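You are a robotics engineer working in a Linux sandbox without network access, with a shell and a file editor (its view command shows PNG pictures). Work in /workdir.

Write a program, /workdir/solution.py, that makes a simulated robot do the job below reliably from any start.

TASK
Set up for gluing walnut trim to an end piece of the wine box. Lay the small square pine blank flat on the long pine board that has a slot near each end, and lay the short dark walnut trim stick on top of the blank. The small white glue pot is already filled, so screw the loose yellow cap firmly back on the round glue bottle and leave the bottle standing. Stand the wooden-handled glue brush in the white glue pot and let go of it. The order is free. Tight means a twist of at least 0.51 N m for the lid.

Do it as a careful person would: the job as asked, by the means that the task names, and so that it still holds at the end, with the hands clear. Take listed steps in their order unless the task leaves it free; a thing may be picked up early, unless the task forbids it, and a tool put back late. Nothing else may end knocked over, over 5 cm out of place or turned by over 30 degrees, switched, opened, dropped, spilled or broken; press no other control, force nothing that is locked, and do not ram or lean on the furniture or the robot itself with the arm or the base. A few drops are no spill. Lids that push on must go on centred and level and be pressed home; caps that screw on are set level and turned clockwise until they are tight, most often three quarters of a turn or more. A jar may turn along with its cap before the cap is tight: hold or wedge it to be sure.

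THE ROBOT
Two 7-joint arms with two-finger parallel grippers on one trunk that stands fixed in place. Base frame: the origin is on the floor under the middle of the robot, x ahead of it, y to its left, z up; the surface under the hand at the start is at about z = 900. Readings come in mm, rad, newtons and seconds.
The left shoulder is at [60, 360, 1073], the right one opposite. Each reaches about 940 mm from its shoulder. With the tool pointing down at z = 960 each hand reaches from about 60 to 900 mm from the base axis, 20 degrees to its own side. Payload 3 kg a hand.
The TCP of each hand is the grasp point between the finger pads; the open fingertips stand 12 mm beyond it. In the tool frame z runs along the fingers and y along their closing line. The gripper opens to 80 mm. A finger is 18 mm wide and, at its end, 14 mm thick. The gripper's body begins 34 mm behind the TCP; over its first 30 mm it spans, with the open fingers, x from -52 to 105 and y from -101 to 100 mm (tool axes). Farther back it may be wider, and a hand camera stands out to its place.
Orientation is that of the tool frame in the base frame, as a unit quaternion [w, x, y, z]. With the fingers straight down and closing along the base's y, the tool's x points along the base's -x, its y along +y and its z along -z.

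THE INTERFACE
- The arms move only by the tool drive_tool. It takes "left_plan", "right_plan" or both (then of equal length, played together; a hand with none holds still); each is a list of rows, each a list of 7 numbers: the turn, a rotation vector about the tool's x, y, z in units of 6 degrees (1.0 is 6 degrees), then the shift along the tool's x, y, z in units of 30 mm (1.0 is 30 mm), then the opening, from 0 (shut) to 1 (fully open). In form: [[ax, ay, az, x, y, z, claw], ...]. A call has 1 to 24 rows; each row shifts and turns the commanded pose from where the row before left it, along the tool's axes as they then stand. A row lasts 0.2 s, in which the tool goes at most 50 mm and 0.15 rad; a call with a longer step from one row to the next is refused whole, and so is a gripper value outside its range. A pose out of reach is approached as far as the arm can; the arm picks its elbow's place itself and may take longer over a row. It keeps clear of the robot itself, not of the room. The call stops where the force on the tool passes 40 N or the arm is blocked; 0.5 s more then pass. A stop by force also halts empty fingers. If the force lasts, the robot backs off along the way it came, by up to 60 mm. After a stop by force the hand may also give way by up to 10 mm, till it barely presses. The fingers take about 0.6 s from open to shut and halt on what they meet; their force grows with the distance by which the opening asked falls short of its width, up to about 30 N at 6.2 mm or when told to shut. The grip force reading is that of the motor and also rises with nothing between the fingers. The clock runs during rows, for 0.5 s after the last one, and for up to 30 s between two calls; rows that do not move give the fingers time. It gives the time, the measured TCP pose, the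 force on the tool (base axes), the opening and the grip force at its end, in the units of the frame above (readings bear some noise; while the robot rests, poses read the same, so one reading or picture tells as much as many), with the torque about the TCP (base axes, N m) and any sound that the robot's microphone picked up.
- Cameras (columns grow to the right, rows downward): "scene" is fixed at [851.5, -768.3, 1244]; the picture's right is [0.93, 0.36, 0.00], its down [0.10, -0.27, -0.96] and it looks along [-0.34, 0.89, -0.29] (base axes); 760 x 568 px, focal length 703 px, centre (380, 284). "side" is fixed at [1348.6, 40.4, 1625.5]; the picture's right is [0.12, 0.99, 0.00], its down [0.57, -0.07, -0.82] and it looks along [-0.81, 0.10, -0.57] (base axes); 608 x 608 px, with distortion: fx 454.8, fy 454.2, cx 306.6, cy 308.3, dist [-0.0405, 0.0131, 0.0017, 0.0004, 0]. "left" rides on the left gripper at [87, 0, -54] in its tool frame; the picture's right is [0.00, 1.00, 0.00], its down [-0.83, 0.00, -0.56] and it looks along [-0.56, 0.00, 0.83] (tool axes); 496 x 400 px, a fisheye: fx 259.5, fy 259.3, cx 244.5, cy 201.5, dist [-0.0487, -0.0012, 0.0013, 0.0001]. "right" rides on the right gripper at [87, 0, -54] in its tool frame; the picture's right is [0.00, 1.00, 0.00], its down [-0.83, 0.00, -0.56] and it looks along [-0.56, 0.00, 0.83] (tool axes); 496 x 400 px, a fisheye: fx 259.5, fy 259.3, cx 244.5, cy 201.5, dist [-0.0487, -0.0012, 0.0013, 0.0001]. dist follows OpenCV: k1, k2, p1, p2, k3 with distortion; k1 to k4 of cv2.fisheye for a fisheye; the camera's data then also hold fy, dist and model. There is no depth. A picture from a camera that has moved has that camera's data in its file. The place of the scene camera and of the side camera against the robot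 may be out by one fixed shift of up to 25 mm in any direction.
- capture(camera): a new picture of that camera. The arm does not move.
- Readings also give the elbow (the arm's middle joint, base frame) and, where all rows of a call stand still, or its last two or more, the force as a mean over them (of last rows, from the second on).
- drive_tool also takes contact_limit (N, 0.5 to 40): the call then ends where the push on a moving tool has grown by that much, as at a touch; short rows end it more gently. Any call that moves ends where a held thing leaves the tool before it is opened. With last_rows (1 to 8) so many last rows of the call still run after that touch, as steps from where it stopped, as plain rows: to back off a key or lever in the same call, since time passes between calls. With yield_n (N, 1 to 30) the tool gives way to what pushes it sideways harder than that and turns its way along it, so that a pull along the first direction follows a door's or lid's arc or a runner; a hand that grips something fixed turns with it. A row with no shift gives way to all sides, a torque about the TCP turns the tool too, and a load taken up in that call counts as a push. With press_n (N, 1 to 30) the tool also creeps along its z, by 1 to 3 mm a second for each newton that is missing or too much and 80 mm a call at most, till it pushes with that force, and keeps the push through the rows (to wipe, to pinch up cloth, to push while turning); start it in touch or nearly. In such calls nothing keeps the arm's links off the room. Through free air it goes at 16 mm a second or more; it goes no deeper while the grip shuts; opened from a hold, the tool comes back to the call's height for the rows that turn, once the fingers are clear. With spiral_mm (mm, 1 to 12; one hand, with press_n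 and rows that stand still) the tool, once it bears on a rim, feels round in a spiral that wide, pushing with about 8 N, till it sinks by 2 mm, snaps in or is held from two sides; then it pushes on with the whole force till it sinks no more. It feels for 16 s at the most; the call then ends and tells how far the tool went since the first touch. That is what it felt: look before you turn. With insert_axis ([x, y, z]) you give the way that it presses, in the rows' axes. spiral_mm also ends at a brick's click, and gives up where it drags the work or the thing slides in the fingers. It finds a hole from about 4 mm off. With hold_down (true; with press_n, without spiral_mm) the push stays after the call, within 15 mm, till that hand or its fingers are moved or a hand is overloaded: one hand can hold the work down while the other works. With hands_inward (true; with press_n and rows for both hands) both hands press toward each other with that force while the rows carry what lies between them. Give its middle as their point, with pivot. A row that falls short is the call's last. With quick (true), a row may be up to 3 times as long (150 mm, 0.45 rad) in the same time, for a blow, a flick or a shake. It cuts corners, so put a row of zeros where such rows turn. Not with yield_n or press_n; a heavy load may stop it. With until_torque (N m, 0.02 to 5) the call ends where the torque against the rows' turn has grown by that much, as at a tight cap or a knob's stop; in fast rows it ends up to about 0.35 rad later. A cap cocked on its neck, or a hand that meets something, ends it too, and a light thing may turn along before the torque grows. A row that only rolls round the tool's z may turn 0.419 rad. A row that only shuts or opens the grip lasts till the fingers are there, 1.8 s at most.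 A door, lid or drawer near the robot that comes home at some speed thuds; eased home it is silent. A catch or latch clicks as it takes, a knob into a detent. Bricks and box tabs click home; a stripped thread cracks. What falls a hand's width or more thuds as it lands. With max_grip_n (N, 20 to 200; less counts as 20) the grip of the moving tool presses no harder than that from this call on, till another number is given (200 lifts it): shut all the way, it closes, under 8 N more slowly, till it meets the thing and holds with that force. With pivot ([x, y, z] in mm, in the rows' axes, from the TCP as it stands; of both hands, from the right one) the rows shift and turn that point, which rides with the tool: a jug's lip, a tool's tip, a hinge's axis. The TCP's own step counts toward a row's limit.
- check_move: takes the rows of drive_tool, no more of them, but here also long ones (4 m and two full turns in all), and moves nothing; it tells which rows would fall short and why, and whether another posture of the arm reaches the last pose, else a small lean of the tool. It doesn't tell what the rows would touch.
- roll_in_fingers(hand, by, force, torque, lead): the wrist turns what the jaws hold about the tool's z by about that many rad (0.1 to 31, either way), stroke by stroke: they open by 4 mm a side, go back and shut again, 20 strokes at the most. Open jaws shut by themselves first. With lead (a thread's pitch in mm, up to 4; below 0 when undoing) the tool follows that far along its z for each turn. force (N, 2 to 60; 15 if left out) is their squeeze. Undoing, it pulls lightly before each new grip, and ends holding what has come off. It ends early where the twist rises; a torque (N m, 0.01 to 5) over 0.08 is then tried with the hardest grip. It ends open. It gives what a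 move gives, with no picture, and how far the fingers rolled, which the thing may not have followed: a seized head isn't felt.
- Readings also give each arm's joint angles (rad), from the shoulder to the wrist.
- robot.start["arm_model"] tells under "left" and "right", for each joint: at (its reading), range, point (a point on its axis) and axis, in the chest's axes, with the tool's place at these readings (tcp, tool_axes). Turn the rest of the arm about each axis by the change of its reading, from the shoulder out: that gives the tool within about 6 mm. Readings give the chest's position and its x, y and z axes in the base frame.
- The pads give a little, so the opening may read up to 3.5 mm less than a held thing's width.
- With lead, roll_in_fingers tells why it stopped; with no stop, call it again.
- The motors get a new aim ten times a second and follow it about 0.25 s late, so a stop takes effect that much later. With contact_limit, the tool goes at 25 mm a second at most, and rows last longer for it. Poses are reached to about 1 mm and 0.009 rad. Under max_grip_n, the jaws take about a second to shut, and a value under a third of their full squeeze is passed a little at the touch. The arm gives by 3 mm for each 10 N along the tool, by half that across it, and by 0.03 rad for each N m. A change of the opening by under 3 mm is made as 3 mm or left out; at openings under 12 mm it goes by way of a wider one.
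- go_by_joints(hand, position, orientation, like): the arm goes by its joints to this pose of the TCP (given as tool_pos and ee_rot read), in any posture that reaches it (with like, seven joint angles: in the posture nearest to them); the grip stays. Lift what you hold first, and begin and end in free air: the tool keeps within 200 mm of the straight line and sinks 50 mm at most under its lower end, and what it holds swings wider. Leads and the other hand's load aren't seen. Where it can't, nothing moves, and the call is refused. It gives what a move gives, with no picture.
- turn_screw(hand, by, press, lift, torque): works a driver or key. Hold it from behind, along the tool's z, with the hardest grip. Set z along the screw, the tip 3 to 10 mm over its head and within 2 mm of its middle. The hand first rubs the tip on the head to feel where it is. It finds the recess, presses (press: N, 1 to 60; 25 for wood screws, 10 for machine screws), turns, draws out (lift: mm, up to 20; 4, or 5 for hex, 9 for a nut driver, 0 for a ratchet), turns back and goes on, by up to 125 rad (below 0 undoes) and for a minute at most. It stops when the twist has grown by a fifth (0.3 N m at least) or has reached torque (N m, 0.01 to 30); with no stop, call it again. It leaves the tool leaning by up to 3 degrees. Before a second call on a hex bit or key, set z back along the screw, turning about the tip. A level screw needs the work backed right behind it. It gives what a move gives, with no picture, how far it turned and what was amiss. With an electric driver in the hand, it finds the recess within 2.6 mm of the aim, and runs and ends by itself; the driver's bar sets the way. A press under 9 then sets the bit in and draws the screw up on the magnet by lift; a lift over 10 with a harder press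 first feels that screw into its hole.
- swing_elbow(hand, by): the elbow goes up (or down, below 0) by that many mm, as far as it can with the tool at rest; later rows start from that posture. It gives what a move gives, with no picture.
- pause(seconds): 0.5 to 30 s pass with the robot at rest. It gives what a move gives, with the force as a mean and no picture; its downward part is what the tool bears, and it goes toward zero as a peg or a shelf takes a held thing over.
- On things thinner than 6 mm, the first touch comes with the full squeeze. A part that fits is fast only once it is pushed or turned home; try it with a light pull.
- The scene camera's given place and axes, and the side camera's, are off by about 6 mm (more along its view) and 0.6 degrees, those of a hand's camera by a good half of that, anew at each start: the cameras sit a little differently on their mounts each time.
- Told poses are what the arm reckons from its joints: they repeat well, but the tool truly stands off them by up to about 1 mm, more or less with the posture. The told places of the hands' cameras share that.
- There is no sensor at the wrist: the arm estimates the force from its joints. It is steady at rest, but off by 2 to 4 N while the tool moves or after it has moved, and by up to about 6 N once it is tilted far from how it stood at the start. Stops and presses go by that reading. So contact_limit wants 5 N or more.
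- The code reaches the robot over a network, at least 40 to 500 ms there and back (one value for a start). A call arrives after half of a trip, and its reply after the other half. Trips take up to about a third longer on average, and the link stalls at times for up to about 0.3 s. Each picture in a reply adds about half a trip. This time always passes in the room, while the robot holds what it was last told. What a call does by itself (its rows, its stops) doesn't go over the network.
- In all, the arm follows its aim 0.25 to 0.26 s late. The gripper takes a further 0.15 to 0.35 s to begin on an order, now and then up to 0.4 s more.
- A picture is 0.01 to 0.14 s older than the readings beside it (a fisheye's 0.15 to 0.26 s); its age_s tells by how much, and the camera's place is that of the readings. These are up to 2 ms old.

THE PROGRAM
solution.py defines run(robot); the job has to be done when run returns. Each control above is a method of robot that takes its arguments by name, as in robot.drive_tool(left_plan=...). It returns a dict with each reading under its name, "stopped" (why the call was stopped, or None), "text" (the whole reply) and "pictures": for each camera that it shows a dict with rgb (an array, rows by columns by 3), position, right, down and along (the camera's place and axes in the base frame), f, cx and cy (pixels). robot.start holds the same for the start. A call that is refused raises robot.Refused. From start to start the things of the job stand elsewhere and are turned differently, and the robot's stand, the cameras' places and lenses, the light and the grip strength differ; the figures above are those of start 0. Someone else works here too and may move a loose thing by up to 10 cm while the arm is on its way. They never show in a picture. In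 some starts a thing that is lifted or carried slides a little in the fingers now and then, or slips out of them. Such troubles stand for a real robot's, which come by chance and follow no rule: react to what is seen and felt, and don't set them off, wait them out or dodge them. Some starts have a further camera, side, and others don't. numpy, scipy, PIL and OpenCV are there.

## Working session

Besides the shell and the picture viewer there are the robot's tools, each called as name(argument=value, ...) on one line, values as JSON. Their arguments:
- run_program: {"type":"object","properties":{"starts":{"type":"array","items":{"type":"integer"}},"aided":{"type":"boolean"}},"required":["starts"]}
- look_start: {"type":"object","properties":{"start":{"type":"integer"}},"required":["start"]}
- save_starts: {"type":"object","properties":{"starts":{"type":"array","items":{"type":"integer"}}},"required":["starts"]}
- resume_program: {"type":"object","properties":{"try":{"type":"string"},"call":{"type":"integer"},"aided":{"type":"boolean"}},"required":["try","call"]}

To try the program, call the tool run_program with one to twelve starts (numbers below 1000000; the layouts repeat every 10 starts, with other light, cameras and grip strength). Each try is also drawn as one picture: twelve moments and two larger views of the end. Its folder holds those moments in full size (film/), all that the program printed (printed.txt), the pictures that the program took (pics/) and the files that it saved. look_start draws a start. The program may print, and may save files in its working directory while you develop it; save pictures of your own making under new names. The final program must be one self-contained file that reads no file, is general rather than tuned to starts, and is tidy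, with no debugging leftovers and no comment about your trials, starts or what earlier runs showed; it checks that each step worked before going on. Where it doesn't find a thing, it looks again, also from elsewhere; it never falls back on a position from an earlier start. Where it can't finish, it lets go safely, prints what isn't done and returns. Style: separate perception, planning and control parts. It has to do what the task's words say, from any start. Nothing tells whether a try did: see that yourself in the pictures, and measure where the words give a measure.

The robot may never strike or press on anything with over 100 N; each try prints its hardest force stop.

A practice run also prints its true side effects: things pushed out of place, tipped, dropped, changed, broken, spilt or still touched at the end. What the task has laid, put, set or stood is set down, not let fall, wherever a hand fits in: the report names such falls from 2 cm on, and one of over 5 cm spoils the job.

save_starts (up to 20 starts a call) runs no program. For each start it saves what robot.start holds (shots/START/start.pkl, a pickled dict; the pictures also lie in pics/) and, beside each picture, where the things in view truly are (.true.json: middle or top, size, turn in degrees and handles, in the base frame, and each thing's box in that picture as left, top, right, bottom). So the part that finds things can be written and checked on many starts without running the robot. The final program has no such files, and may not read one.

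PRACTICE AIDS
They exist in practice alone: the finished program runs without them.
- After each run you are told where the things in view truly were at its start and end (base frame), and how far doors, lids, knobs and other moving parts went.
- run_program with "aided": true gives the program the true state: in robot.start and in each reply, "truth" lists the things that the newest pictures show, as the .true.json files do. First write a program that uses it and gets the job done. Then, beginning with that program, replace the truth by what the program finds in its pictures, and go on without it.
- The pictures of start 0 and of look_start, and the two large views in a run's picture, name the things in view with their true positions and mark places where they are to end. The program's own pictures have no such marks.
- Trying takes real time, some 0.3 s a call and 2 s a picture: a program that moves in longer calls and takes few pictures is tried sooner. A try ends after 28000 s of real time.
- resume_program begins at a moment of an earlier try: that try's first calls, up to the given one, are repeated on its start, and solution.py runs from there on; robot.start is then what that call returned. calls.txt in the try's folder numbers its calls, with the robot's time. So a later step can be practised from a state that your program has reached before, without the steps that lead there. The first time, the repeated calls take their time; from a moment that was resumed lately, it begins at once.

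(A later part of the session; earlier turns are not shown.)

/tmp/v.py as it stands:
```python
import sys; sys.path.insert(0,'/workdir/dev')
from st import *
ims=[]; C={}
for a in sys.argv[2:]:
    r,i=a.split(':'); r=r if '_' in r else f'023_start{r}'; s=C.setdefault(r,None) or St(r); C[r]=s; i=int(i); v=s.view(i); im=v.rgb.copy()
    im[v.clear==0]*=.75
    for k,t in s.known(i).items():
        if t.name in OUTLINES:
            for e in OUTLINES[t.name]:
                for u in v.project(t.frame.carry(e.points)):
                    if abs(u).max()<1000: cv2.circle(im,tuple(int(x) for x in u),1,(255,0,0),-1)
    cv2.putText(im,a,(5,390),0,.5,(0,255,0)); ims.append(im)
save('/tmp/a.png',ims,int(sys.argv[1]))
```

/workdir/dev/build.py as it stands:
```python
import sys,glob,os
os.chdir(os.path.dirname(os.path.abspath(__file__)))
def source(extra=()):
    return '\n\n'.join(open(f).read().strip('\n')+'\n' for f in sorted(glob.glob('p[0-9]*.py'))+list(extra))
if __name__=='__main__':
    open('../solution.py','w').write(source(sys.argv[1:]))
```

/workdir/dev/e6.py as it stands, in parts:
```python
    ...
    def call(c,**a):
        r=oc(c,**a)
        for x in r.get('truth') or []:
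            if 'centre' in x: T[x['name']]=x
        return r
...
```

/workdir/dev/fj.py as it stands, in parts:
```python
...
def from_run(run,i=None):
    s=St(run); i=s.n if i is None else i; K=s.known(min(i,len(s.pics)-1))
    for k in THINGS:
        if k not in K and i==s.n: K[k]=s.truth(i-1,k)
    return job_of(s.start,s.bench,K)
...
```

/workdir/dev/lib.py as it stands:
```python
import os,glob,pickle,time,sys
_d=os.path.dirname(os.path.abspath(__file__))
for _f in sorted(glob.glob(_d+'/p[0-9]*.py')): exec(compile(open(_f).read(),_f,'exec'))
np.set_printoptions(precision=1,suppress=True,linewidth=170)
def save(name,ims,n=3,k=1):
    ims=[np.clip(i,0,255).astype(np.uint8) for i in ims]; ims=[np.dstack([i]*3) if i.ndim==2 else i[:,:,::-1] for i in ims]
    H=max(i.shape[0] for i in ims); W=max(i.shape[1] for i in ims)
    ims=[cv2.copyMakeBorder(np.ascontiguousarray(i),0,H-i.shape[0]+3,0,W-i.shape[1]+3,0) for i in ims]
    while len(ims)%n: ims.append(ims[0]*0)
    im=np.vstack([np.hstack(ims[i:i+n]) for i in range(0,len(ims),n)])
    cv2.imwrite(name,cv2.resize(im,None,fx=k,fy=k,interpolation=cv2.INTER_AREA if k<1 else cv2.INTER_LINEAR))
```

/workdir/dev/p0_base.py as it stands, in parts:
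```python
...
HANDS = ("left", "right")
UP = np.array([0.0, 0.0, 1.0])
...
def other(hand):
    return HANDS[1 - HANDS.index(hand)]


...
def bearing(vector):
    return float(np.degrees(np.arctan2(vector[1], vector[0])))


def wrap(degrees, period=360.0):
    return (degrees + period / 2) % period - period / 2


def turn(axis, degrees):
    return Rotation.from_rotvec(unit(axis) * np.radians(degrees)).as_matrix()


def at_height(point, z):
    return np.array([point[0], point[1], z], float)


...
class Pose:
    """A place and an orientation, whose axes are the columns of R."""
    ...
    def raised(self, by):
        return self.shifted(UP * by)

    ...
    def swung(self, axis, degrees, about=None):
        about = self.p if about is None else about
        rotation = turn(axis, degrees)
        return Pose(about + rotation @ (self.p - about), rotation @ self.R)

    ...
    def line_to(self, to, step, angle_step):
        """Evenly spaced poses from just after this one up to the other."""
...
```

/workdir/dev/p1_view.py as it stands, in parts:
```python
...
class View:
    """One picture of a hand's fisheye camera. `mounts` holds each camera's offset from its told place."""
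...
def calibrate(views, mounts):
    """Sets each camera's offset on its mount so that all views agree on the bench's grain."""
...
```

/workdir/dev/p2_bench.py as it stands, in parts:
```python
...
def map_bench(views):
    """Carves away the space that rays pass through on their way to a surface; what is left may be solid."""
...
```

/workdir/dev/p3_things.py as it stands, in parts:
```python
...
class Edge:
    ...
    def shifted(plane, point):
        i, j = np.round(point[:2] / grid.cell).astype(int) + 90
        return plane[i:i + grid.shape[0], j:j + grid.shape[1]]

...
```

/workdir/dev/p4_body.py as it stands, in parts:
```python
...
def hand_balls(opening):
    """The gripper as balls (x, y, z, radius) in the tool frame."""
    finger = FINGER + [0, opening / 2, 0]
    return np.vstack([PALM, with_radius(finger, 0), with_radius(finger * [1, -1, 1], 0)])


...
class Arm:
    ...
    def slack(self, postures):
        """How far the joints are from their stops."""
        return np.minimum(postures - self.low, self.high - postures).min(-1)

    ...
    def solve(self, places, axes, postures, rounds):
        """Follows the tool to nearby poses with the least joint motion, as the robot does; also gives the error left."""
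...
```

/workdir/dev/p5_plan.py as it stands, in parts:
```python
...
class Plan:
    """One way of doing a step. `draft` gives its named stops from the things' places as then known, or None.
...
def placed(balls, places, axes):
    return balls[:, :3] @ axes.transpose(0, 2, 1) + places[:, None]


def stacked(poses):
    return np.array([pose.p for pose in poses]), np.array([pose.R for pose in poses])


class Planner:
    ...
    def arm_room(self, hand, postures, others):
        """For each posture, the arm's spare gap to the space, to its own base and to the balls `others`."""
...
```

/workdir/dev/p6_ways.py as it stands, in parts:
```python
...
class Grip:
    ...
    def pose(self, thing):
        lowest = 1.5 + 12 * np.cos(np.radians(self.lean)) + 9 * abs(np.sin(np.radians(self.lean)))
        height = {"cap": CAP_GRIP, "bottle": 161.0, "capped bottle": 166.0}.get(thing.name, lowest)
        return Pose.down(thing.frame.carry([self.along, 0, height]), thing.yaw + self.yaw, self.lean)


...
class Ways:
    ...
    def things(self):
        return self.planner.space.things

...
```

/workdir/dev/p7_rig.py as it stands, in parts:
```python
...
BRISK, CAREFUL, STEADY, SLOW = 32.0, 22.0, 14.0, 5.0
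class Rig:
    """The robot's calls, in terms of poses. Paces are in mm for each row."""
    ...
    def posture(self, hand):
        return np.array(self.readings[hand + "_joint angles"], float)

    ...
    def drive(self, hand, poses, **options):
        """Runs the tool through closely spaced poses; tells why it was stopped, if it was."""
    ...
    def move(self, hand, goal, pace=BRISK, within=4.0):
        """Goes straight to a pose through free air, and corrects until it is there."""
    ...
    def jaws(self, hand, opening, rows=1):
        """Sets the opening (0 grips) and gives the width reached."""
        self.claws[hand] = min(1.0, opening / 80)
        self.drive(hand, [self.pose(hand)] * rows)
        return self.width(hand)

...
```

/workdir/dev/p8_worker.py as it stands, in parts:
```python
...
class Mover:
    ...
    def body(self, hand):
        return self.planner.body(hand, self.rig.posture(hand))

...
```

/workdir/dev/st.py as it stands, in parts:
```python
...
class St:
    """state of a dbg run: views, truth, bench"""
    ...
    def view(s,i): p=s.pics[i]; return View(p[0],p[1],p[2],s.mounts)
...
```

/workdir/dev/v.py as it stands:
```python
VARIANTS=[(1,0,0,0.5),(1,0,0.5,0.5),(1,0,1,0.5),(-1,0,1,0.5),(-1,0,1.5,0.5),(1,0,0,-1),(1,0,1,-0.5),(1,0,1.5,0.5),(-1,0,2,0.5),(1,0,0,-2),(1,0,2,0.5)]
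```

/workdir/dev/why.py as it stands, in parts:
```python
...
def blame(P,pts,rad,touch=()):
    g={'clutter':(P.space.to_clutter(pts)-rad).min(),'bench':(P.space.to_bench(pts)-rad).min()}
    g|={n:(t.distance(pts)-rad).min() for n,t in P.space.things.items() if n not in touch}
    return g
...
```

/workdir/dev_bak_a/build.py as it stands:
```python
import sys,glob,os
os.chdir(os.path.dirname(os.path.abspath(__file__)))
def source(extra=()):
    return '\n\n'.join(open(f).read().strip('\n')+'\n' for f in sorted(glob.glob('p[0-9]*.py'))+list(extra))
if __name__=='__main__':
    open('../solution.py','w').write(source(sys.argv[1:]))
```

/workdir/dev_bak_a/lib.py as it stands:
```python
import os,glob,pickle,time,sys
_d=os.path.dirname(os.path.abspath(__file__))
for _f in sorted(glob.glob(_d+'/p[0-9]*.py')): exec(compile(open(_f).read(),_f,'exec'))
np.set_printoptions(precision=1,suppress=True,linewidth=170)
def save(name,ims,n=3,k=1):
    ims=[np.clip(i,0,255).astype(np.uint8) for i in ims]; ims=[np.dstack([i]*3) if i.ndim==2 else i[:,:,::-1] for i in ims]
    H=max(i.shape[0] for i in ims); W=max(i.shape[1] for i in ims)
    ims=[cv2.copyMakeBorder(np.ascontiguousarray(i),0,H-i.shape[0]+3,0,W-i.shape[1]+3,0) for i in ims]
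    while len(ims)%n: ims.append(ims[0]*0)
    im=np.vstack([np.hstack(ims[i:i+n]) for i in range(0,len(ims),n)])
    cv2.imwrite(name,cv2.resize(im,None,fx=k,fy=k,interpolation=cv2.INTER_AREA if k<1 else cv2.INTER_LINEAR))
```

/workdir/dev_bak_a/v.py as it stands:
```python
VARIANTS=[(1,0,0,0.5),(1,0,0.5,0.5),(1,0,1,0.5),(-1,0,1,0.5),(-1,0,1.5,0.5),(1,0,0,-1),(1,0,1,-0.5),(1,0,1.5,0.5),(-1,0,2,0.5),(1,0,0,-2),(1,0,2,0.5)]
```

View /tmp/a.png

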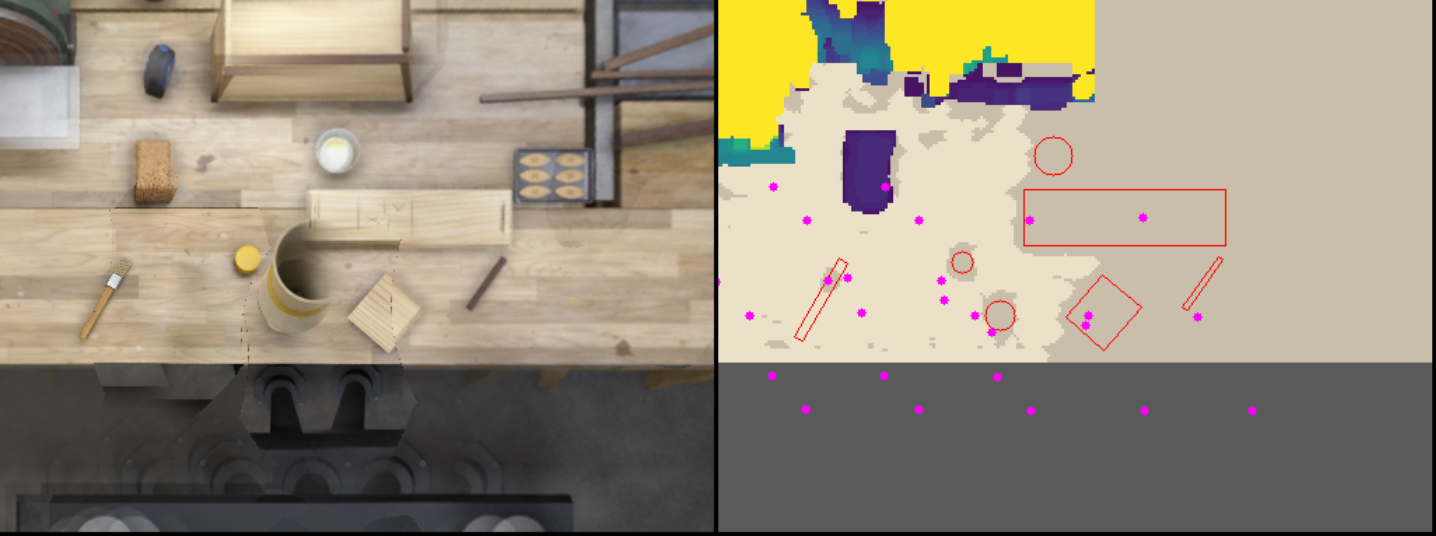

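```bash
cd /workdir/dev; cat > /tmp/t.py <<'E'
import sys; sys.path.insert(0,'/workdir/dev')
from st import *
s=St('024_start49')
for n in (10,15,19):
    m={h:Pose(np.zeros(3),np.eye(3)) for h in HANDS}
    views=[View(p[0],p[1],p[2],m) for p in s.pics[:n]]
    calibrate(views,m); print(n,[x.p for x in m.values()],[v.hand[0] for v in views])
b=map_bench(views)
ims=[np.dstack([b.bare*255,np.clip((b.heights-900)*4,0,255),(b.heights==900)*255])[::-1,::-1]]
views=[s.view(i) for i in range(19)]; b=map_bench(views)
ims+=[np.dstack([b.bare*255,np.clip((b.heights-900)*4,0,255),(b.heights==900)*255])[::-1,::-1]]
save('/tmp/a.png',ims,2,2)
print([ (v.hand[0],v.pose.p.round()) for v in views])
E
OMP_NUM_THREADS=1 python3 /tmp/t.py
```

```text
10 [array([ 0.9,  1.8, -7.2]), array([ 2.8, -2.4,  7.6])] ['l', 'l', 'l', 'l', 'l', 'l', 'l', 'r', 'r', 'r']
15 [array([ 0.9,  1.9, -7.2]), array([ 3.4, -2.3,  7.9])] ['l', 'l', 'l', 'l', 'l', 'l', 'l', 'r', 'r', 'r', 'r', 'r', 'l', 'l', 'l']
19 [array([ 1. ,  2.2, -7.3]), array([ 3.2, -2.2,  7.6])] ['l', 'l', 'l', 'l', 'l', 'l', 'l', 'r', 'r', 'r', 'r', 'r', 'l', 'l', 'l', 'l', 'l', 'l', 'l']
[('l', array([ 563.,  300., 1346.])), ('l', array([ 729.,  200., 1346.])), ('l', array([ 560.,   98., 1346.])), ('l', array([ 392.,  199., 1346.])), ('l', array([ 390.,  401., 1346.])), ('l', array([ 559.,  501., 1346.])), ('l', array([ 729.,  399., 1346.])), ('r', array([ 388., -397., 1333.])), ('r', array([ 557., -298., 1333.])), ('r', array([ 733., -202., 1332.])), ('r', array([ 560., -103., 1332.])), ('r', array([ 389., -204., 1332.])), ('l', array([ 393.,  598., 1346.])), ('l', array([ 560.,  698., 1345.])), ('l', array([ 392.,  801., 1346.])), ('l', array([ 560.,  899., 1346.])), ('l', array([ 729.,  599., 1346.])), ('l', array([ 729.,    0., 1346.])),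 ('l', array([ 390.,   -2., 1346.]))]
```

View /tmp/a.png

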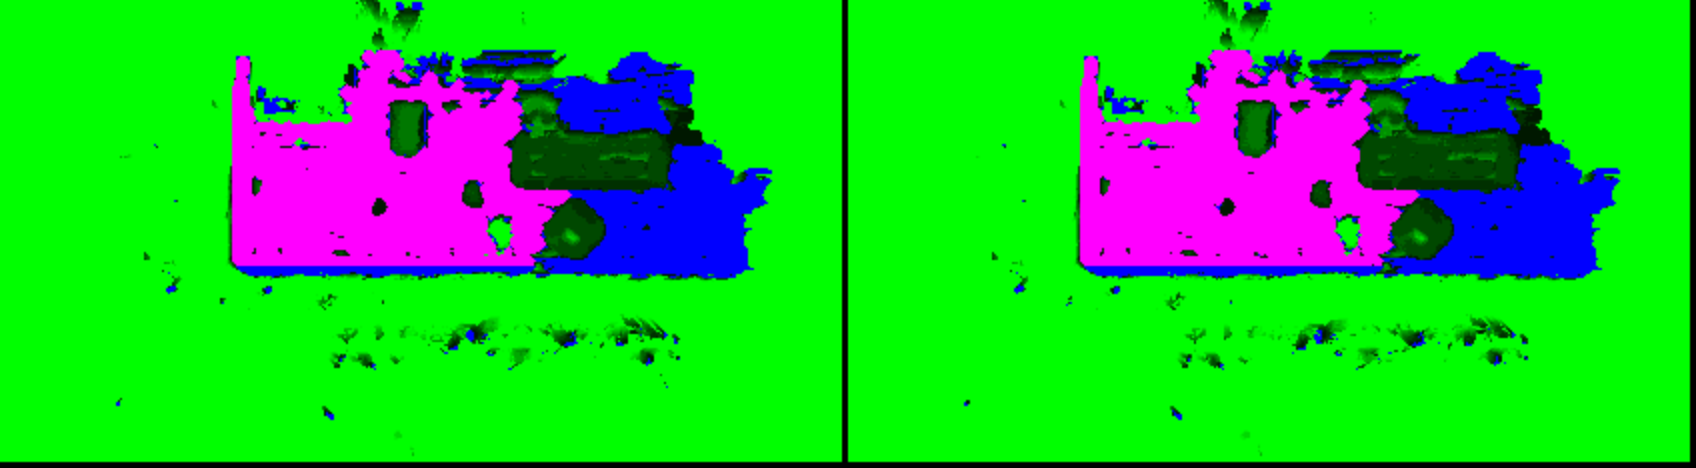

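```bash
cd /workdir; grep -n -B12 -A8 "stopped: stopped in row 3" runs/024_start44/log.txt | cut -c1-250; echo; grep -n -B3 -A12 "== drag" runs/024_start47/log.txt | cut -c1-200 | head -60
```

```text
34- 449.7   at near p=[ 651.8  379.  1122.7] w=38.4 F=[-0.1, -0.1, 1.5]
35- 451.1   watch pic 40 bottle [624.9 335.5 900. ] 0 s0.85 err [-1.1  0.5] 0
36- 457.6   at over p=[ 624.9  334.8 1095.7] w=38.4 F=[-1.2, 0.4, 0.7]
37- 463.6   press {} p=[ 625.1  335.3 1071.8] w=38.4 F=[-0.6, -0.3, 8.4]
38- 463.6 == screw [] call 227 pic 41 real 591
39- 465.5    truth cap [626.0, 335.0, 1065.0] -94.0 0
40- 504.5    stopped: stopped in row 17 (left hand): the torque grew by the amount asked; the commanded pose is now the measured one
41- 515.5   twist -0.10 yaw 177 p=[ 626.   335.5 1069.7] w=38.7 F=[-1.4, 0.6, -0.2]
42- 527.6   twist 0.37 yaw 176 p=[ 626.   335.4 1069.7] w=38.7 F=[-1.2, -0.2, -0.6]
43- 539.6   twist 0.52 yaw 174 p=[ 625.9  335.3 1069.7] w=38.7 F=[-1.6, -0.5, -0.3]
44- 551.5   twist 0.35 yaw 171 p=[ 625.9  335.3 1069.7] w=38.7 F=[-0.5, 0.3, 0.2]
45- 563.3   twist 0.30 yaw 170 p=[ 625.9  335.2 1069.7] w=38.7 F=[-0.5, 0.2, -1.0]
46: 571.2    stopped: stopped in row 3 (left hand): the torque grew by the amount asked; the commanded pose is now the measured one
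47- 581.9   twist -0.26 yaw -125 p=[ 625.7  334.9 1070.4] w=38.4 F=[-0.6, 1.1, -0.4]
48- 593.8   twist 0.28 yaw -127 p=[ 625.8  334.8 1070.4] w=38.4 F=[-1.4, 0.2, -0.3]
49- 605.8   twist 0.62 yaw -128 p=[ 625.8  334.6 1070.4] w=38.4 F=[-1.8, -0.4, 0.1]
50- 607.0 == let_go [] call 318 pic 41 real 709
51- 625.6 == inspect ['bottle'] call 329 pic 41 real 721
52- 653.3    bottle [625.9 334.2 900. ] 0 s1.00 err [-0.1 -0.8] 0
53- 653.3 == lay_blank [] call 344 pic 44 real 733
54- 653.3 == drag [] call 344 pic 44 real 759
55- 688.7   begin right c0.4 dragging  330
56- 693.2   at hover p=[ 503.6  -50.6 1029.2] w=79.8 F=[1.1, 0.0, 1.4]
57- 694.6   watch pic 45 blank [497.8 -54.2 900. ] 121 s1.00 err [-0.2 -0.2] -0
58- 699.0   at above p=[503.2 -50.7 955. ] w=43.8 F=[-0.1, 0.5, 2.0]
59- 703.0   press {} p=[504.1 -50.5 930.3] w=43.5 F=[-0.3, -1.1, 5.1]
60: 704.4    stopped: stopped in row 3 (right hand): the force on the tool passed its limit at 40 N (the readings are from after the stop); the commanded pose is now the me
61- 704.4 !! TROUBLE in drag the blank does not slide pic 45 call 358
62- 704.4 == let_go [] call 358 pic 46 real 780
63- 711.6 == check [] call 362 pic 46 real 783
64- 711.6 == inspect ['board'] call 362 pic 46 real 783
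65- 740.3    board [654.8 -40.7 900. ] 92 s1.00 err [-0.2 -0.7] -0
66- 740.3 == inspect ['blank'] call 378 pic 49 real 798
67- 768.8    blank [497.6 -54.1 900. ] 120 s1.00 err [-0.4 -0.1] 0
68- 768.8 == lay_blank [] call 394 pic 52 real 811

45- 505.8 == inspect ['bottle'] call 298 pic 43 real 609
46- 532.4    bottle [556.2 125.8 900. ] 0 s1.00 err [0.2 0.8] 0
47- 532.4 == lay_blank [] call 316 pic 46 real 622
48: 532.4 == drag [] call 316 pic 46 real 642
49- 552.3   begin right c0.2 dragging  450
50- 555.3   at hover p=[ 551.    -5.1 1029.6] w=79.9 F=[-0.1, -2.3, 0.8]
51- 556.4   watch pic 47 blank [544.1  -3.5 900. ] 165 s1.00 err [0.1 0.5] -0
52- 559.5    truth blank [635.0, -16.0, 909.0] -10.0 0
53- 559.5   at above p=[550.5  -5.1 954.7] w=43.9 F=[-0.7, -1.3, 0.8]
54- 562.7   press {} p=[550.8  -5.1 919.3] w=43.9 F=[-1.0, -2.1, -1.1]
55- 564.5    stopped: stopped in row 7 (right hand): the force on the tool passed its limit at 40 N (the readings are from after the stop); the commanded pose is now the me
56- 564.5 !! TROUBLE in drag the blank does not slide pic 47 call 327
57- 564.5 == let_go [] call 327 pic 48 real 655
58- 571.0 == check [] call 331 pic 48 real 657
59- 571.0 == inspect ['board'] call 331 pic 48 real 657
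60- 594.2    board [781.4  -8.2 900. ] 113 s1.00 err [0.4 0.8] -0
61- 594.2 == inspect ['blank'] call 347 pic 51 real 669
62- 620.4    blank [635.1 -15.5 900. ] 170 s1.00 err [0.1 0.5] -0
63- 620.4 == lay_blank [] call 364 pic 54 real 683
64: 620.4 == drag [] call 364 pic 54 real 703
65- 641.4   begin right c0.4 dragging  480
66- 644.5   at hover p=[ 641.4  -17.  1029. ] w=79.9 F=[0.1, -1.8, -0.4]
67- 645.6   watch pic 55 blank [634.6 -16.6 900. ] 170 s0.99 err [-0.4 -0.6] -0
68- 648.7   at above p=[641.3 -17.9 955.6] w=43.9 F=[-1.7, -1.3, 0.9]
69- 652.1   press {} p=[641.6 -17.2 930.1] w=44.2 F=[-2.3, -3.2, 7.6]
70- 656.6    truth blank [493.0, -15.0, 909.0] 0.0 0
71- 660.8   at away p=[ 496.6  -15.7 1030.3] w=79.9 F=[0.4, -1.9, -3.2]
72- 661.8   watch pic 56 blank [492.6 -14.5 900. ] 180 s1.00 err [0.6 0.5] -0
73- 670.8   begin right c1.5 laying 2 -1 3 50 0
74- 674.0   at hover p=[ 383.6  -13.8 1019.5] w=79.9 F=[1.1, 2.1, 3.9]
75- 679.3   at front p=[408.9 -14.4 908.6] w=47.9 F=[1.8, 2.0, 3.8]
76- 682.2   at grip p=[453.5 -14.7 908.9] w=47.9 F=[-0.4, 3.3, 1.1]
```

```bash
cd /workdir; sed -n 68,100p runs/024_start44/log.txt | cut -c1-330; sed -n 355,360p runs/024_start44/calls.txt; python3 /tmp/v.py 2 024_start44:44 024_start44:45 024_start44:46 024_start44:49; ls runs/024_start44/film
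```

```text
 768.8 == lay_blank [] call 394 pic 52 real 811
 768.8 == drag [] call 394 pic 52 real 837
 795.8   begin right c0.2 dragging  150
 799.7   at hover p=[ 504.4  -50.8 1029.7] w=79.8 F=[-0.6, 1.6, 1.3]
 801.1   watch pic 53 blank [497.3 -53.9 900. ] 120 s1.00 err [-0.7  0.1] 0
 805.5   at above p=[503.6 -50.3 955.3] w=43.8 F=[0.1, -0.5, 0.4]
 809.5   press {} p=[503.4 -50.  930.2] w=43.8 F=[-0.8, 0.9, 6.3]
 813.2    truth blank [448.0, 9.0, 909.0] -93.0 0
 818.0   at away p=[ 450.7   25.  1030.7] w=79.8 F=[-1.8, 1.0, -0.2]
 819.4 !! TROUBLE in watch the blank is not where it was pic 54 call 410
 819.4 == let_go [] call 410 pic 55 real 860
 826.4 == check [] call 414 pic 55 real 862
 826.4 == inspect ['board'] call 414 pic 55 real 862
 857.3    board [654.7 -40.5 900. ] 92 s1.00 err [-0.3 -0.5] -0
 857.3 == inspect ['blank'] call 431 pic 58 real 878
 888.3    blank [447.    9.2 900. ] 87 s1.00 err [-1.   0.2] 0
 888.3 == lay_blank [] call 449 pic 61 real 893
 899.3   begin right c1.3 laying 3 -1 3 50 0
 903.4   at hover p=[ 333.6   14.2 1018.9] w=79.8 F=[-2.0, -0.7, 0.1]
 909.9   at front p=[357.7  13.4 908.6] w=47.7 F=[-1.8, -0.3, -1.0]
 913.1   at grip p=[403.   11.6 909. ] w=47.7 F=[-1.2, -1.0, -2.8]
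 915.1   grip blank 17.4 35.5
 920.2   at tipped p=[ 436.6    9.5 1040.8] w=17.4 F=[-0.9, 0.0, -2.7]
 923.9   at over p=[ 630.5  -41.9 1039.9] w=17.4 F=[-1.0, 0.1, -1.4]
 929.0   at set p=[626.3 -40.7 988.3] w=17.4 F=[-0.4, -0.3, 0.1]
 930.8    INHAND blank moved [ 0.1  0.7 -0. ] tilt off 1.8 [659.0, -40.0, 957.0] -88.0 40
 932.5    truth blank [655.0, -40.0, 953.0] -88.0 34
 934.0    truth blank [650.0, -40.0, 946.0] -88.0 24
 936.0    truth blank [656.0, -41.0, 927.0] -88.0 0
 936.0   at steep p=[636.  -41.5 976.3] w=79.5 F=[-0.2, -0.6, 0.2]
 940.7   at out p=[608.  -42.1 958.6] w=79.5 F=[3.0, -0.7, -1.5]
 942.3   at away p=[ 583.7  -43.6 1001.8] w=79.5 F=[1.4, -1.6, -2.4]
 947.1 == inspect ['board', 'blank'] call 481 pic 64 real 927
355 699.0 s drive_tool
356 700.9 s drive_tool
357 703.0 s drive_tool
358 704.4 s drive_tool
359 705.5 s drive_tool
360 707.0 s drive_tool
00_0s.png
01_35s.png
02_88s.png
03_129s.png
04_211s.png
05_340s.png
06_531s.png
07_757s.png
08_933s.png
09_1093s.png
10_1347s.png
11_1503s.png
```

View /tmp/a.png

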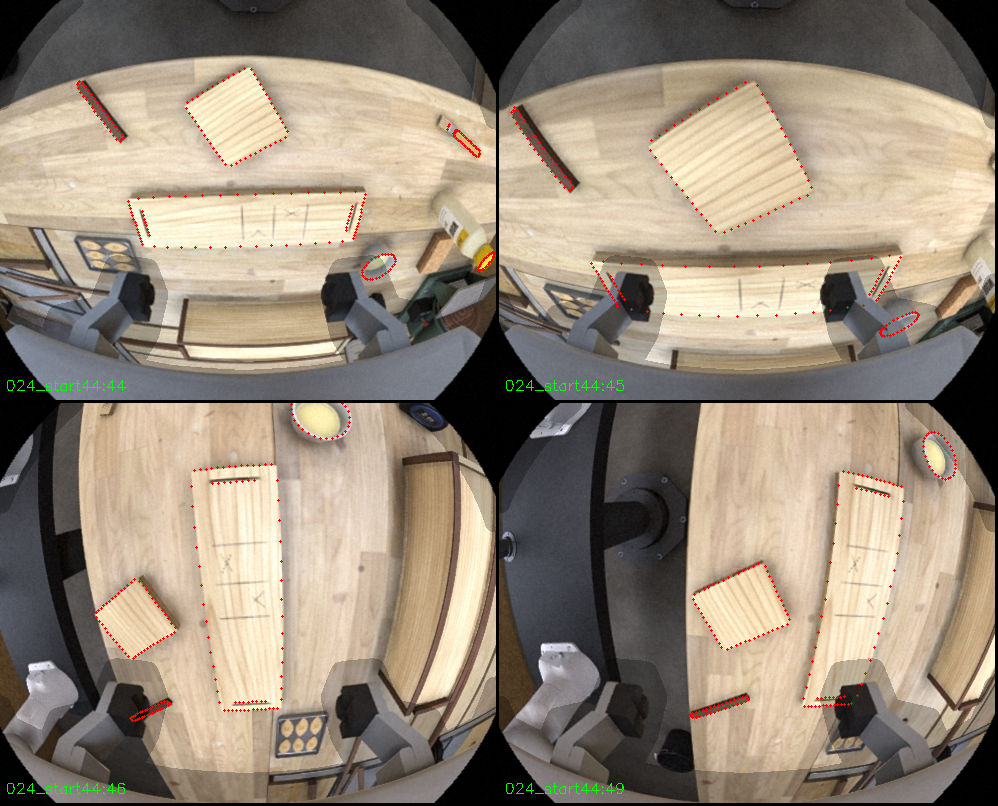

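```bash
cd /workdir/dev; cat e6.py | head -30; cat mk6.sh; cat > e7.py <<'E'
def run(robot):
    np.set_printoptions(precision=1,suppress=True,linewidth=170)
    g=Rig(robot); h='right'
    def T():
        t=[x for x in g.readings.get('truth') or [] if x['name']=='square pine blank']
        return t and (t[0]['centre'],t[0]['yaw'],t[0]['tilt'])
    def S(w,s=None): P=g.pose(h); print(w,P.p,'yaw %.0f'%bearing(P.R[:,0]),g.readings[h+'_ft_force'],g.readings[h+'_moment'],T(),s and s[:60])
    S('start'); print(g.posture(h).round(2).tolist())
    P0=g.pose(h); end=Pose(np.array([470,25,P0.p[2]]),P0.swung(UP,-33).R)
    def redo():
        g.move(h,g.pose(h).raised(20),SLOW,12); g.call('capture',camera=h); c,yaw,_=T()
        P=Pose(at_height(c,935),g.pose(h).R); g.move(h,P.raised(10),STEADY,1); g.move(h,P,SLOW,1)
    E0=Pose(np.array([450.7,25,P0.p[2]]),end.R)
    for x in P0.line_to(E0,9,3)[:4]: S('row',g.drive(h,[x],press_n=7))
    for n,(force,pace,press) in enumerate([(7,9,1),(12,9,1),(12,4,1),(7,4,1),(10,9,0),(10,4,0),(16,9,1),(16,9,0)]):
        redo(); g.press(h,force); S(f'-- force {force} pace {pace} press {press}')
        P=g.pose(h); goal=Pose(at_height([480,40] if n%2==0 else [510,-60],P.p[2]),(end if n%2==0 else P0).R)
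        if not press: goal=goal.raised(-0.3*force)
        line=(P if press else P.raised(-0.3*force)).line_to(goal,pace,pace/3)
        S('   end',g.drive(h,line+[goal]*2,**({'press_n':force} if press else {})))
    g.move(h,g.pose(h).raised(60),SLOW,12)
E
python3 build.py e7.py
```

```text
def run(robot):
    np.set_printoptions(precision=1,suppress=True,linewidth=170)
    rig=Rig(robot); h='left'; T={}
    oc=rig.call
    def call(c,**a):
        r=oc(c,**a)
        for x in r.get('truth') or []:
            if 'centre' in x: T[x['name']]=x
        return r
    rig.call=call
    rig.claws[h]=0
    rig.drive(h,[rig.pose(h)]); rig.look(h)
    pot=at_height(T['glue pot']['centre'],904)
    pose=rig.pose(h); y=pose.R[:,1]; facing=bearing(np.cross(y,UP))
    if heading(facing)@pose.R[:,2]>0: facing+=180
    def tip():
        b=T['glue brush']; c=np.array(b['centre']); tilt=b['tilt']
        F=pitched(c,facing,tilt if abs(wrap(b['yaw']-facing))<90 or tilt==90 else tilt)
        return F@Pose(np.array([80.,0,0]),np.eye(3))
    in_tip=tip().inverse()@pose
    for side,r,lean,gap in VARIANTS:
        goal=pitched(pot+heading(facing)*side*r,facing,90+side*lean)@in_tip
        mid=pitched(pot+UP*8,facing,90)@in_tip
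        rig.move(h,mid,8,1); rig.move(h,goal.raised(6),3,0.7); rig.move(h,goal.raised(gap),2,0.6)
        b=T['glue brush']; s=f"side {side} r {r} lean {lean} gap {gap}: held {np.array(b['centre'])-pot} {b['tilt']} F {rig.borne(h):.1f}"
        w=rig.width(h); s+=f" w {w} {rig.jaws(h,w+1.6,12)} {rig.readings[h+'_grasp_force']} {T['glue brush']['tilt']} {rig.jaws(h,w+4.8,6)}"; s+=f" open {T['glue brush']['tilt']}"; rig.jaws(h,40); rig.call('pause',seconds=3); rig.drive(h,[rig.pose(h)])
        b=T['glue brush']; print(s,'-> free',np.array(b['centre'])-pot,b['tilt'],b['yaw'],'pot',T['glue pot']['centre'])
        if abs(b['tilt']-90)>11: break
        rig.move(h,tip()@in_tip,3,0.7); rig.jaws(h,0); in_tip=tip().inverse()@rig.pose(h)
cd /workdir/dev; echo "VARIANTS=$1" > v.py; python3 -c "
import glob
open('../solution.py','w').write('\n\n'.join(open(f).read() for f in sorted(glob.glob('p[0-7]*.py'))+['${2:-e6.py}','v.py']))"
```

resume_program(try="024_start44", call=357, aided=true)

```text
start 44: the program ran to its end; ended at 786 s after 56 calls; force stops 4, the hardest at 40 N; side effects: none; picture: runs/025_start44/film.png
truly, at the start (base frame, mm): square pine blank middle [498.0, -54.0, 909.0], turned -59.0 degrees; pine board face top [655.0, -40.0, 918.0], turned -88.0 degrees; short walnut trim middle [474.0, -242.0, 905.0], turned -148.0 degrees; round glue bottle middle [626.0, 336.0, 984.0], turned 39.0 degrees; glue brush middle [492.0, 333.0, 905.0], turned -107.0 degrees; glue pot top [753.0, 210.0, 904.0], turned -163.0 degrees; black stand middle [3070.0, -1841.0, 457.0], turned -90.0 degrees; lid middle [600.0, 226.0, 910.0], turned -90.0 degrees; slotted pine board middle [655.0, -40.0, 909.0], turned -88.0 degrees
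truly, at the end (base frame, mm): square pine blank middle [511.0, -54.0, 909.0], turned -56.0 degrees; pine board face top [655.0, -40.0, 918.0], turned -88.0 degrees; short walnut trim middle [474.0, -242.0, 905.0], turned -148.0 degrees; round glue bottle middle [626.0, 335.0, 984.0], turned 29.0 degrees; glue brush middle [492.0, 333.0, 905.0], turned -107.0 degrees; glue pot top [753.0, 210.0, 904.0], turned -163.0 degrees; black stand middle [3070.0, -1841.0, 457.0], turned -90.0 degrees; slotted pine board middle [655.0, -40.0, 909.0], turned -88.0 degrees; beech joining wafer middle [727.0, -288.0, 906.0], turned -87.0 degrees; beech joining wafer middle [755.0, -288.0, 906.0], turned -92.0 degrees; beech joining wafer middle [783.0, -288.0, 906.0], turned -86.0 degrees; shallow steel tray middle [755.0, -319.0, 907.0], turned -90.0 degrees; glue pot middle [753.0, 210.0, 920.0], turned -163.0 degrees; beech joining wafer middle [727.0, -350.0, 906.0], turned -94.0 degrees; beech joining wafer middle [755.0, -350.0, 906.0], turned -85.0 degrees; beech joining wafer middle [783.0, -350.0, 906.0], turned -93.0 degrees
truly, parts that move: sanding disc turns from 0 (shut) to 360 (open) degrees: 0 at the start, 0 to 0 on the way, 0 at the end; sander switch turns from -22 (shut) to 22 (open) degrees: -22 at the start, -22 to -22 on the way, -22 at the end; sliding box lid slides from 0 (shut) to 330 (open) mm: 0 at the start, 0 to 0 on the way, 0 at the end
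 1 (right hand): the force on the tool passed 
row [494.7 -36.9 930.3] yaw 175 [0.7, -1.7, 6.0] [0.08, 0.07, -0.08] ([497.0, -53.0, 909.0], -60.0, 0) None
row [489.4 -29.5 930.2] yaw 172 [1.2, -3.1, 6.5] [0.29, 0.11, -0.03] ([496.0, -51.0, 909.0], -60.0, 0) None
row [484.8 -23.2 930.3] yaw 169 [3.5, -3.6, 6.9] [0.25, 0.21, -0.12] ([491.0, -46.0, 909.0], -63.0, 0) None
-- force 7 pace 9 press 1 [491.5 -45.3 930.2] yaw 169 [-0.8, -1.0, 7.0] [0.04, 0.04, -0.07] ([491.0, -46.0, 909.0], -63.0, 0) None
   end [490.4 -38.7 930.2] yaw 167 [-0.1, -0.5, 2.7] [0.17, 0.01, -0.03] ([491.0, -46.0, 909.0], -63.0, 0) stopped in row 3 (right hand): the force on the tool passed 
-- force 12 pace 9 press 1 [491.5 -45.8 930.1] yaw 167 [-3.9, -0.5, 12.7] [-0.13, -0.07, -0.03] ([491.0, -46.0, 909.0], -63.0, 0) None
   end [510.3 -58.8 930.1] yaw -179 [-3.2, 4.1, 12.3] [-0.22, -0.28, -0.06] ([503.0, -54.0, 909.0], -54.0, 0) None
-- force 12 pace 4 press 1 [503.6 -54.  930.2] yaw -179 [-0.6, 0.0, 11.7] [0.02, 0.08, -0.03] ([503.0, -54.0, 909.0], -54.0, 0) None
   end [501.7 -42.7 930.1] yaw 177 [-0.8, 0.0, 1.8] [0.09, -0.15, 0.01] ([501.0, -49.0, 909.0], -56.0, 0) stopped in row 5 (right hand): the force on the tool passed 
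-- force 7 pace 4 press 1 [500.8 -48.7 930.3] yaw 177 [-0.1, -0.3, 6.5] [-0.03, 0.09, -0.07] ([501.0, -49.0, 909.0], -56.0, 0) None
   end [509.6 -60.4 930.4] yaw -179 [-1.9, 1.5, 6.9] [0.08, -0.05, -0.08] ([505.0, -52.0, 909.0], -54.0, 0) None
-- force 10 pace 9 press 0 [505.3 -51.4 930.2] yaw -179 [-2.1, -1.7, 9.8] [-0.03, 0.0, -0.06] ([505.0, -52.0, 909.0], -54.0, 0) None
   end [505.2 -48.8 930.4] yaw 179 [-0.1, 0.0, 1.9] [0.08, -0.03, -0.09] ([504.0, -51.0, 909.0], -54.0, 0) stopped in row 2 (right hand): the force on the tool passed 
-- force 10 pace 4 press 0 [503.8 -51.  930.2] yaw 179 [-1.9, -1.5, 9.4] [0.05, 0.05, -0.06] ([504.0, -51.0, 909.0], -54.0, 0) None
   end [509.4 -57.9 930.3] yaw -179 [-4.7, 4.4, 14.4] [-0.26, 0.0, -0.1] ([508.0, -55.0, 909.0], -54.0, 0) None
-- force 16 pace 9 press 1 [508.  -54.5 930. ] yaw -179 [-2.7, -3.5, 16.1] [0.13, 0.21, -0.01] ([508.0, -55.0, 909.0], -54.0, 0) None
   end [481.8  40.3 930. ] yaw 148 [2.4, -5.5, 16.7] [0.04, 0.19, 0.14] ([481.0, 34.0, 909.0], -83.0, 0) None
-- force 16 pace 9 press 0 [479.8  34.3 930.3] yaw 148 [-2.6, 0.2, 14.7] [-0.13, 0.06, -0.08] ([480.0, 34.0, 909.0], -83.0, 0) None
   end [510.6 -55.4 930.1] yaw -179 [-5.0, 8.6, 24.1] [-0.21, 0.02, -0.23] ([511.0, -53.0, 909.0], -56.0, 0) None
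```

```bash
cd /workdir/dev; cat > e7.py <<'E'
def run(robot):
    np.set_printoptions(precision=1,suppress=True,linewidth=170)
    g=Rig(robot); h='right'
    def T():
        t=[x for x in g.readings.get('truth') or [] if x['name']=='square pine blank']
        return t and (np.array(t[0]['centre']),t[0]['yaw'],t[0]['tilt'])
    R0=g.pose(h).R
    out=[]
    for n,(force,pace,opening,lean,yaw) in enumerate([(15,9,44,0,0),(20,9,44,0,0),(15,3,44,0,0),(15,15,44,0,0),(12,9,44,15,0),(12,9,44,-15,0),(12,9,10,0,0),(12,9,44,0,-60),(15,9,44,0,-60),(15,9,44,0,0),(20,9,44,0,0),(10,9,44,25,0)]):
      s=f'F{force} pace{pace} op{opening} lean{lean} yaw{yaw}: '
      for to,sw in (([485,30],-25),([505,-55],25)):
        g.move(h,g.pose(h).raised(25),STEADY,14); g.jaws(h,opening); c,y0,_=T()
        P=Pose(at_height(c,935),turn(UP,yaw+(0 if sw<0 else -25))@R0@turn([0,1,0],lean)); P=P.shifted(at_height(-P.R[:,2]*12,0)); g.move(h,P.raised(15),STEADY,2); g.move(h,P,SLOW,1.5)
        g.press(h,force); P=g.pose(h); goal=Pose(at_height(to,P.p[2]),P.swung(UP,sw).R)
        st=g.drive(h,P.line_to(goal,pace,pace/3)+[goal]*2,press_n=force); Q=g.pose(h); c1,y1,_=T()
        s+=f"{'STOP '+st[11:17] if st else 'ok'} hand {np.linalg.norm(Q.p-P.p):.0f} lag {(Q.p-P.p-c1+c)[:2]} {wrap(bearing(Q.R[:,1])-bearing(P.R[:,1])-y1+y0):.0f} | "
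      out.append(s)
    g.move(h,g.pose(h).raised(60),SLOW,12); print('\n'.join(out))
E
python3 build.py e7.py
```

```text
(no output)
```

resume_program(try="024_start44", call=357, aided=true)

```text
start 44: the program ran to its end; ended at 959 s after 146 calls; force stops 5, the hardest at 40 N; side effects: none; picture: runs/026_start44/film.png
truly, at the start (base frame, mm): square pine blank middle [498.0, -54.0, 909.0], turned -59.0 degrees; pine board face top [655.0, -40.0, 918.0], turned -88.0 degrees; short walnut trim middle [474.0, -242.0, 905.0], turned -148.0 degrees; round glue bottle middle [626.0, 336.0, 984.0], turned 39.0 degrees; glue brush middle [492.0, 333.0, 905.0], turned -107.0 degrees; glue pot top [753.0, 210.0, 904.0], turned -163.0 degrees; black stand middle [3070.0, -1841.0, 457.0], turned -90.0 degrees; lid middle [600.0, 226.0, 910.0], turned -90.0 degrees; slotted pine board middle [655.0, -40.0, 909.0], turned -88.0 degrees
truly, at the end (base frame, mm): square pine blank middle [500.0, -48.0, 909.0], turned -88.0 degrees; pine board face top [655.0, -40.0, 918.0], turned -88.0 degrees; short walnut trim middle [474.0, -242.0, 905.0], turned -148.0 degrees; round glue bottle middle [626.0, 335.0, 984.0], turned 29.0 degrees; glue brush middle [492.0, 333.0, 905.0], turned -107.0 degrees; glue pot top [753.0, 210.0, 904.0], turned -163.0 degrees; slotted pine board middle [655.0, -40.0, 909.0], turned -88.0 degrees; beech joining wafer middle [727.0, -288.0, 906.0], turned -87.0 degrees; beech joining wafer middle [755.0, -288.0, 906.0], turned -92.0 degrees; glue pot middle [753.0, 210.0, 920.0], turned -163.0 degrees; beech joining wafer middle [783.0, -288.0, 906.0], turned -86.0 degrees; shallow steel tray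 middle [755.0, -319.0, 907.0], turned -90.0 degrees; beech joining wafer middle [727.0, -350.0, 906.0], turned -94.0 degrees; beech joining wafer middle [755.0, -350.0, 906.0], turned -85.0 degrees; beech joining wafer middle [783.0, -350.0, 906.0], turned -93.0 degrees; lid middle [626.0, 335.0, 1062.0], turned 1.0 degrees
F15 pace9 op44 lean0 yaw0: ok hand 85 lag [ 3.3 11.7] -8 | STOP row 4  hand 19 lag [-1.1 -2.8] 6 | 
F20 pace9 op44 lean0 yaw0: STOP row 6  hand 11 lag [1.7 8.3] -10 | STOP row 10 hand 53 lag [ 0.6 -6.8] 7 | 
F15 pace3 op44 lean0 yaw0: STOP row 3  hand 2 lag [-0.2  2.3] -1 | ok hand 14 lag [  2.5 -12.6] 24 | 
F15 pace15 op44 lean0 yaw0: STOP row 2  hand 1 lag [0.7 1.3] -1 | ok hand 12 lag [  0.1 -10. ] 23 | 
F12 pace9 op44 lean15 yaw0: ok hand 73 lag [-1.4  5.6] -6 | ok hand 76 lag [-1.2 -2.6] 5 | 
F12 pace9 op44 lean-15 yaw0: ok hand 79 lag [0.2 2. ] -4 | ok hand 83 lag [-1.7 -3.1] 8 | 
F12 pace9 op10 lean0 yaw0: ok hand 85 lag [-0.2  5.3] -8 | ok hand 82 lag [-2.4 -1.2] 15 | 
F12 pace9 op44 lean0 yaw-60: ok hand 87 lag [-1.7  4.7] -7 | ok hand 83 lag [-0.6  0.1] 6 | 
F15 pace9 op44 lean0 yaw-60: ok hand 88 lag [-1.   2.2] -5 | ok hand 82 lag [-0.2  0.1] 7 | 
F15 pace9 op44 lean0 yaw0: ok hand 83 lag [0.5 6.1] -4 | ok hand 77 lag [ 0.3 -4.8] 6 | 
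F20 pace9 op44 lean0 yaw0: ok hand 77 lag [0.9 2.2] -2 | ok hand 80 lag [-7.5 -4.3] 21 | 
F10 pace9 op44 lean25 yaw0: ok hand 82 lag [-5.4  8.8] -9 | ok hand 71 lag [-1.  -2.3] 6 |
```

```bash
cd /workdir; grep -h -A1 "onward fails" runs/024_*/log.txt /dev/null | cut -c1-200; grep -c "onward fails" runs/024_*/log.txt; cat > /tmp/t.py <<'E'
import sys; sys.path.insert(0,'/workdir/dev')
from why import *
def diag(J,plan,after,q,pose=None):
    P=J.planner; arm=P.arms[plan.hand]; stops=plan.draft(); rem=dict(itertools.dropwhile(lambda i:i[0]!=after,stops.items()))
    prev=None; q=np.array([q]); oth=P.body(other(plan.hand),J.rests[other(plan.hand)])
    for n,s in rem.items():
        leg=prev.line_to(s.pose,30,12) if prev else [s.pose]; prev=s.pose
        for x in leg:
            q,e=arm.solve(x.p[None],x.R[None],q,3 if n!=after else 20); hb=hand_balls(s.opening); g=blame(P,placed(hb,*stacked([x])),hb[:,3],s.touching)
            if len(s.load): g|={'L'+k:v for k,v in blame(P,placed(s.load,*stacked([x])),0,s.touching).items() if k!='bench'}
            k=min(g,key=g.get); print(n,'e%.1f slack %.2f arm %.0f'%(e[0],arm.slack(q)[0],P.arm_room(plan.hand,q,oth)[0]),k,'%.0f'%g[k],q[0].round(2).tolist())
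if __name__=='__main__':
  J=from_run('024_start48',62); print(J.things.keys())
  diag(J,Plan('right',partial(J.ways.laying,'right',3,-1,3,14,-130)),'over',[-0.3,0.5,0.5,1.9,-1.4,0.2,-0.3]); print(J.arms['right'].low,J.arms['right'].high)
E
cp /tmp/t.py dev/diag.py; OMP_NUM_THREADS=1 python3 /tmp/t.py
```

```text
 546.7   onward fails hover right c1.4 laying 2 -1 0 50 0 [-0.5 -0.4  1.7  2.6 -1.4  1.2  1. ] [-0.5 -0.3  1.7  2.6 -1.5  1.2  1. ]
 546.7 !! TROUBLE in lay_blank the way on is blocked pic 44 call 316
--
 775.0   onward fails entry right c1.0 moving  (0, 0, 34.0, 0)  50 0 [ 0.4  0.4  0.   1.3 -0.   1.4 -2.7] [ 0.4  0.4 -0.   1.3  0.   1.4 -2.8]
 775.0 !! TROUBLE in transfer the way on is blocked pic 60 call 424
--
 298.4   onward fails entry right c1.2 holding 15 78 [-0.3 -0.3  1.2  2.2 -2.   0.6 -0.7] [-0.4 -0.3  1.2  2.2 -2.   0.6 -0.7]
 298.4   begin NONE
--
 372.2   onward fails entry right c1.6 holding 15 78 [-0.3 -0.3  1.2  2.2 -2.   0.6 -0.7] [-0.4 -0.3  1.2  2.2 -2.   0.6 -0.7]
 375.1   begin right c2.3 holding 345 78
--
 881.8   onward fails over right c2.6 laying 3 -1 3 14 -130 [-0.3  0.5  0.5  1.9 -1.4  0.2 -0.3] [-0.4  0.5  0.7  1.9 -1.5  0.2 -0.3]
 881.8 !! TROUBLE in lay_blank the way on is blocked pic 62 call 461
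runs/024_start40/log.txt:1
runs/024_start41/log.txt:0
runs/024_start42/log.txt:0
runs/024_start43/log.txt:0
runs/024_start44/log.txt:0
runs/024_start45/log.txt:0
runs/024_start46/log.txt:1
runs/024_start47/log.txt:2
runs/024_start48/log.txt:1
runs/024_start49/log.txt:0
runs/024_start52/log.txt:0
dict_keys(['board', 'bottle', 'pot', 'brush', 'trim', 'blank'])
over e0.0 slack 0.74 arm 33 Lboard 14 [-0.29, 0.44, 0.53, 1.93, -1.41, 0.17, -0.3]
set e0.0 slack 0.70 arm 28 bench 35 [-0.22, 0.46, 0.43, 1.89, -1.72, 0.13, 0.02]
steep e0.2 slack 0.80 arm 33 bench 40 [-0.28, 0.47, 0.53, 1.94, -1.09, 0.23, -0.61]
steep e0.0 slack 1.02 arm 43 bench 41 [-0.35, 0.53, 0.67, 1.88, -0.81, 0.45, -0.9]
low e0.0 slack 0.98 arm 38 bench 22 [-0.33, 0.54, 0.64, 1.9, -0.85, 0.41, -0.86]
out e0.0 slack 0.95 arm 31 bench 22 [-0.36, 0.48, 0.65, 1.99, -0.85, 0.37, -0.84]
away e0.0 slack 0.96 arm 33 bottle 42 [-0.41, 0.41, 0.71, 2.04, -0.78, 0.38, -0.88]
away e0.0 slack 0.96 arm 40 bottle 38 [-0.48, 0.34, 0.77, 2.08, -0.7, 0.39, -0.94]
[-2.9 -1.7 -2.9  0.1 -2.9 -0.6 -3.6] [2.9 1.7 2.9 3.  2.9 3.1 2.1]
```

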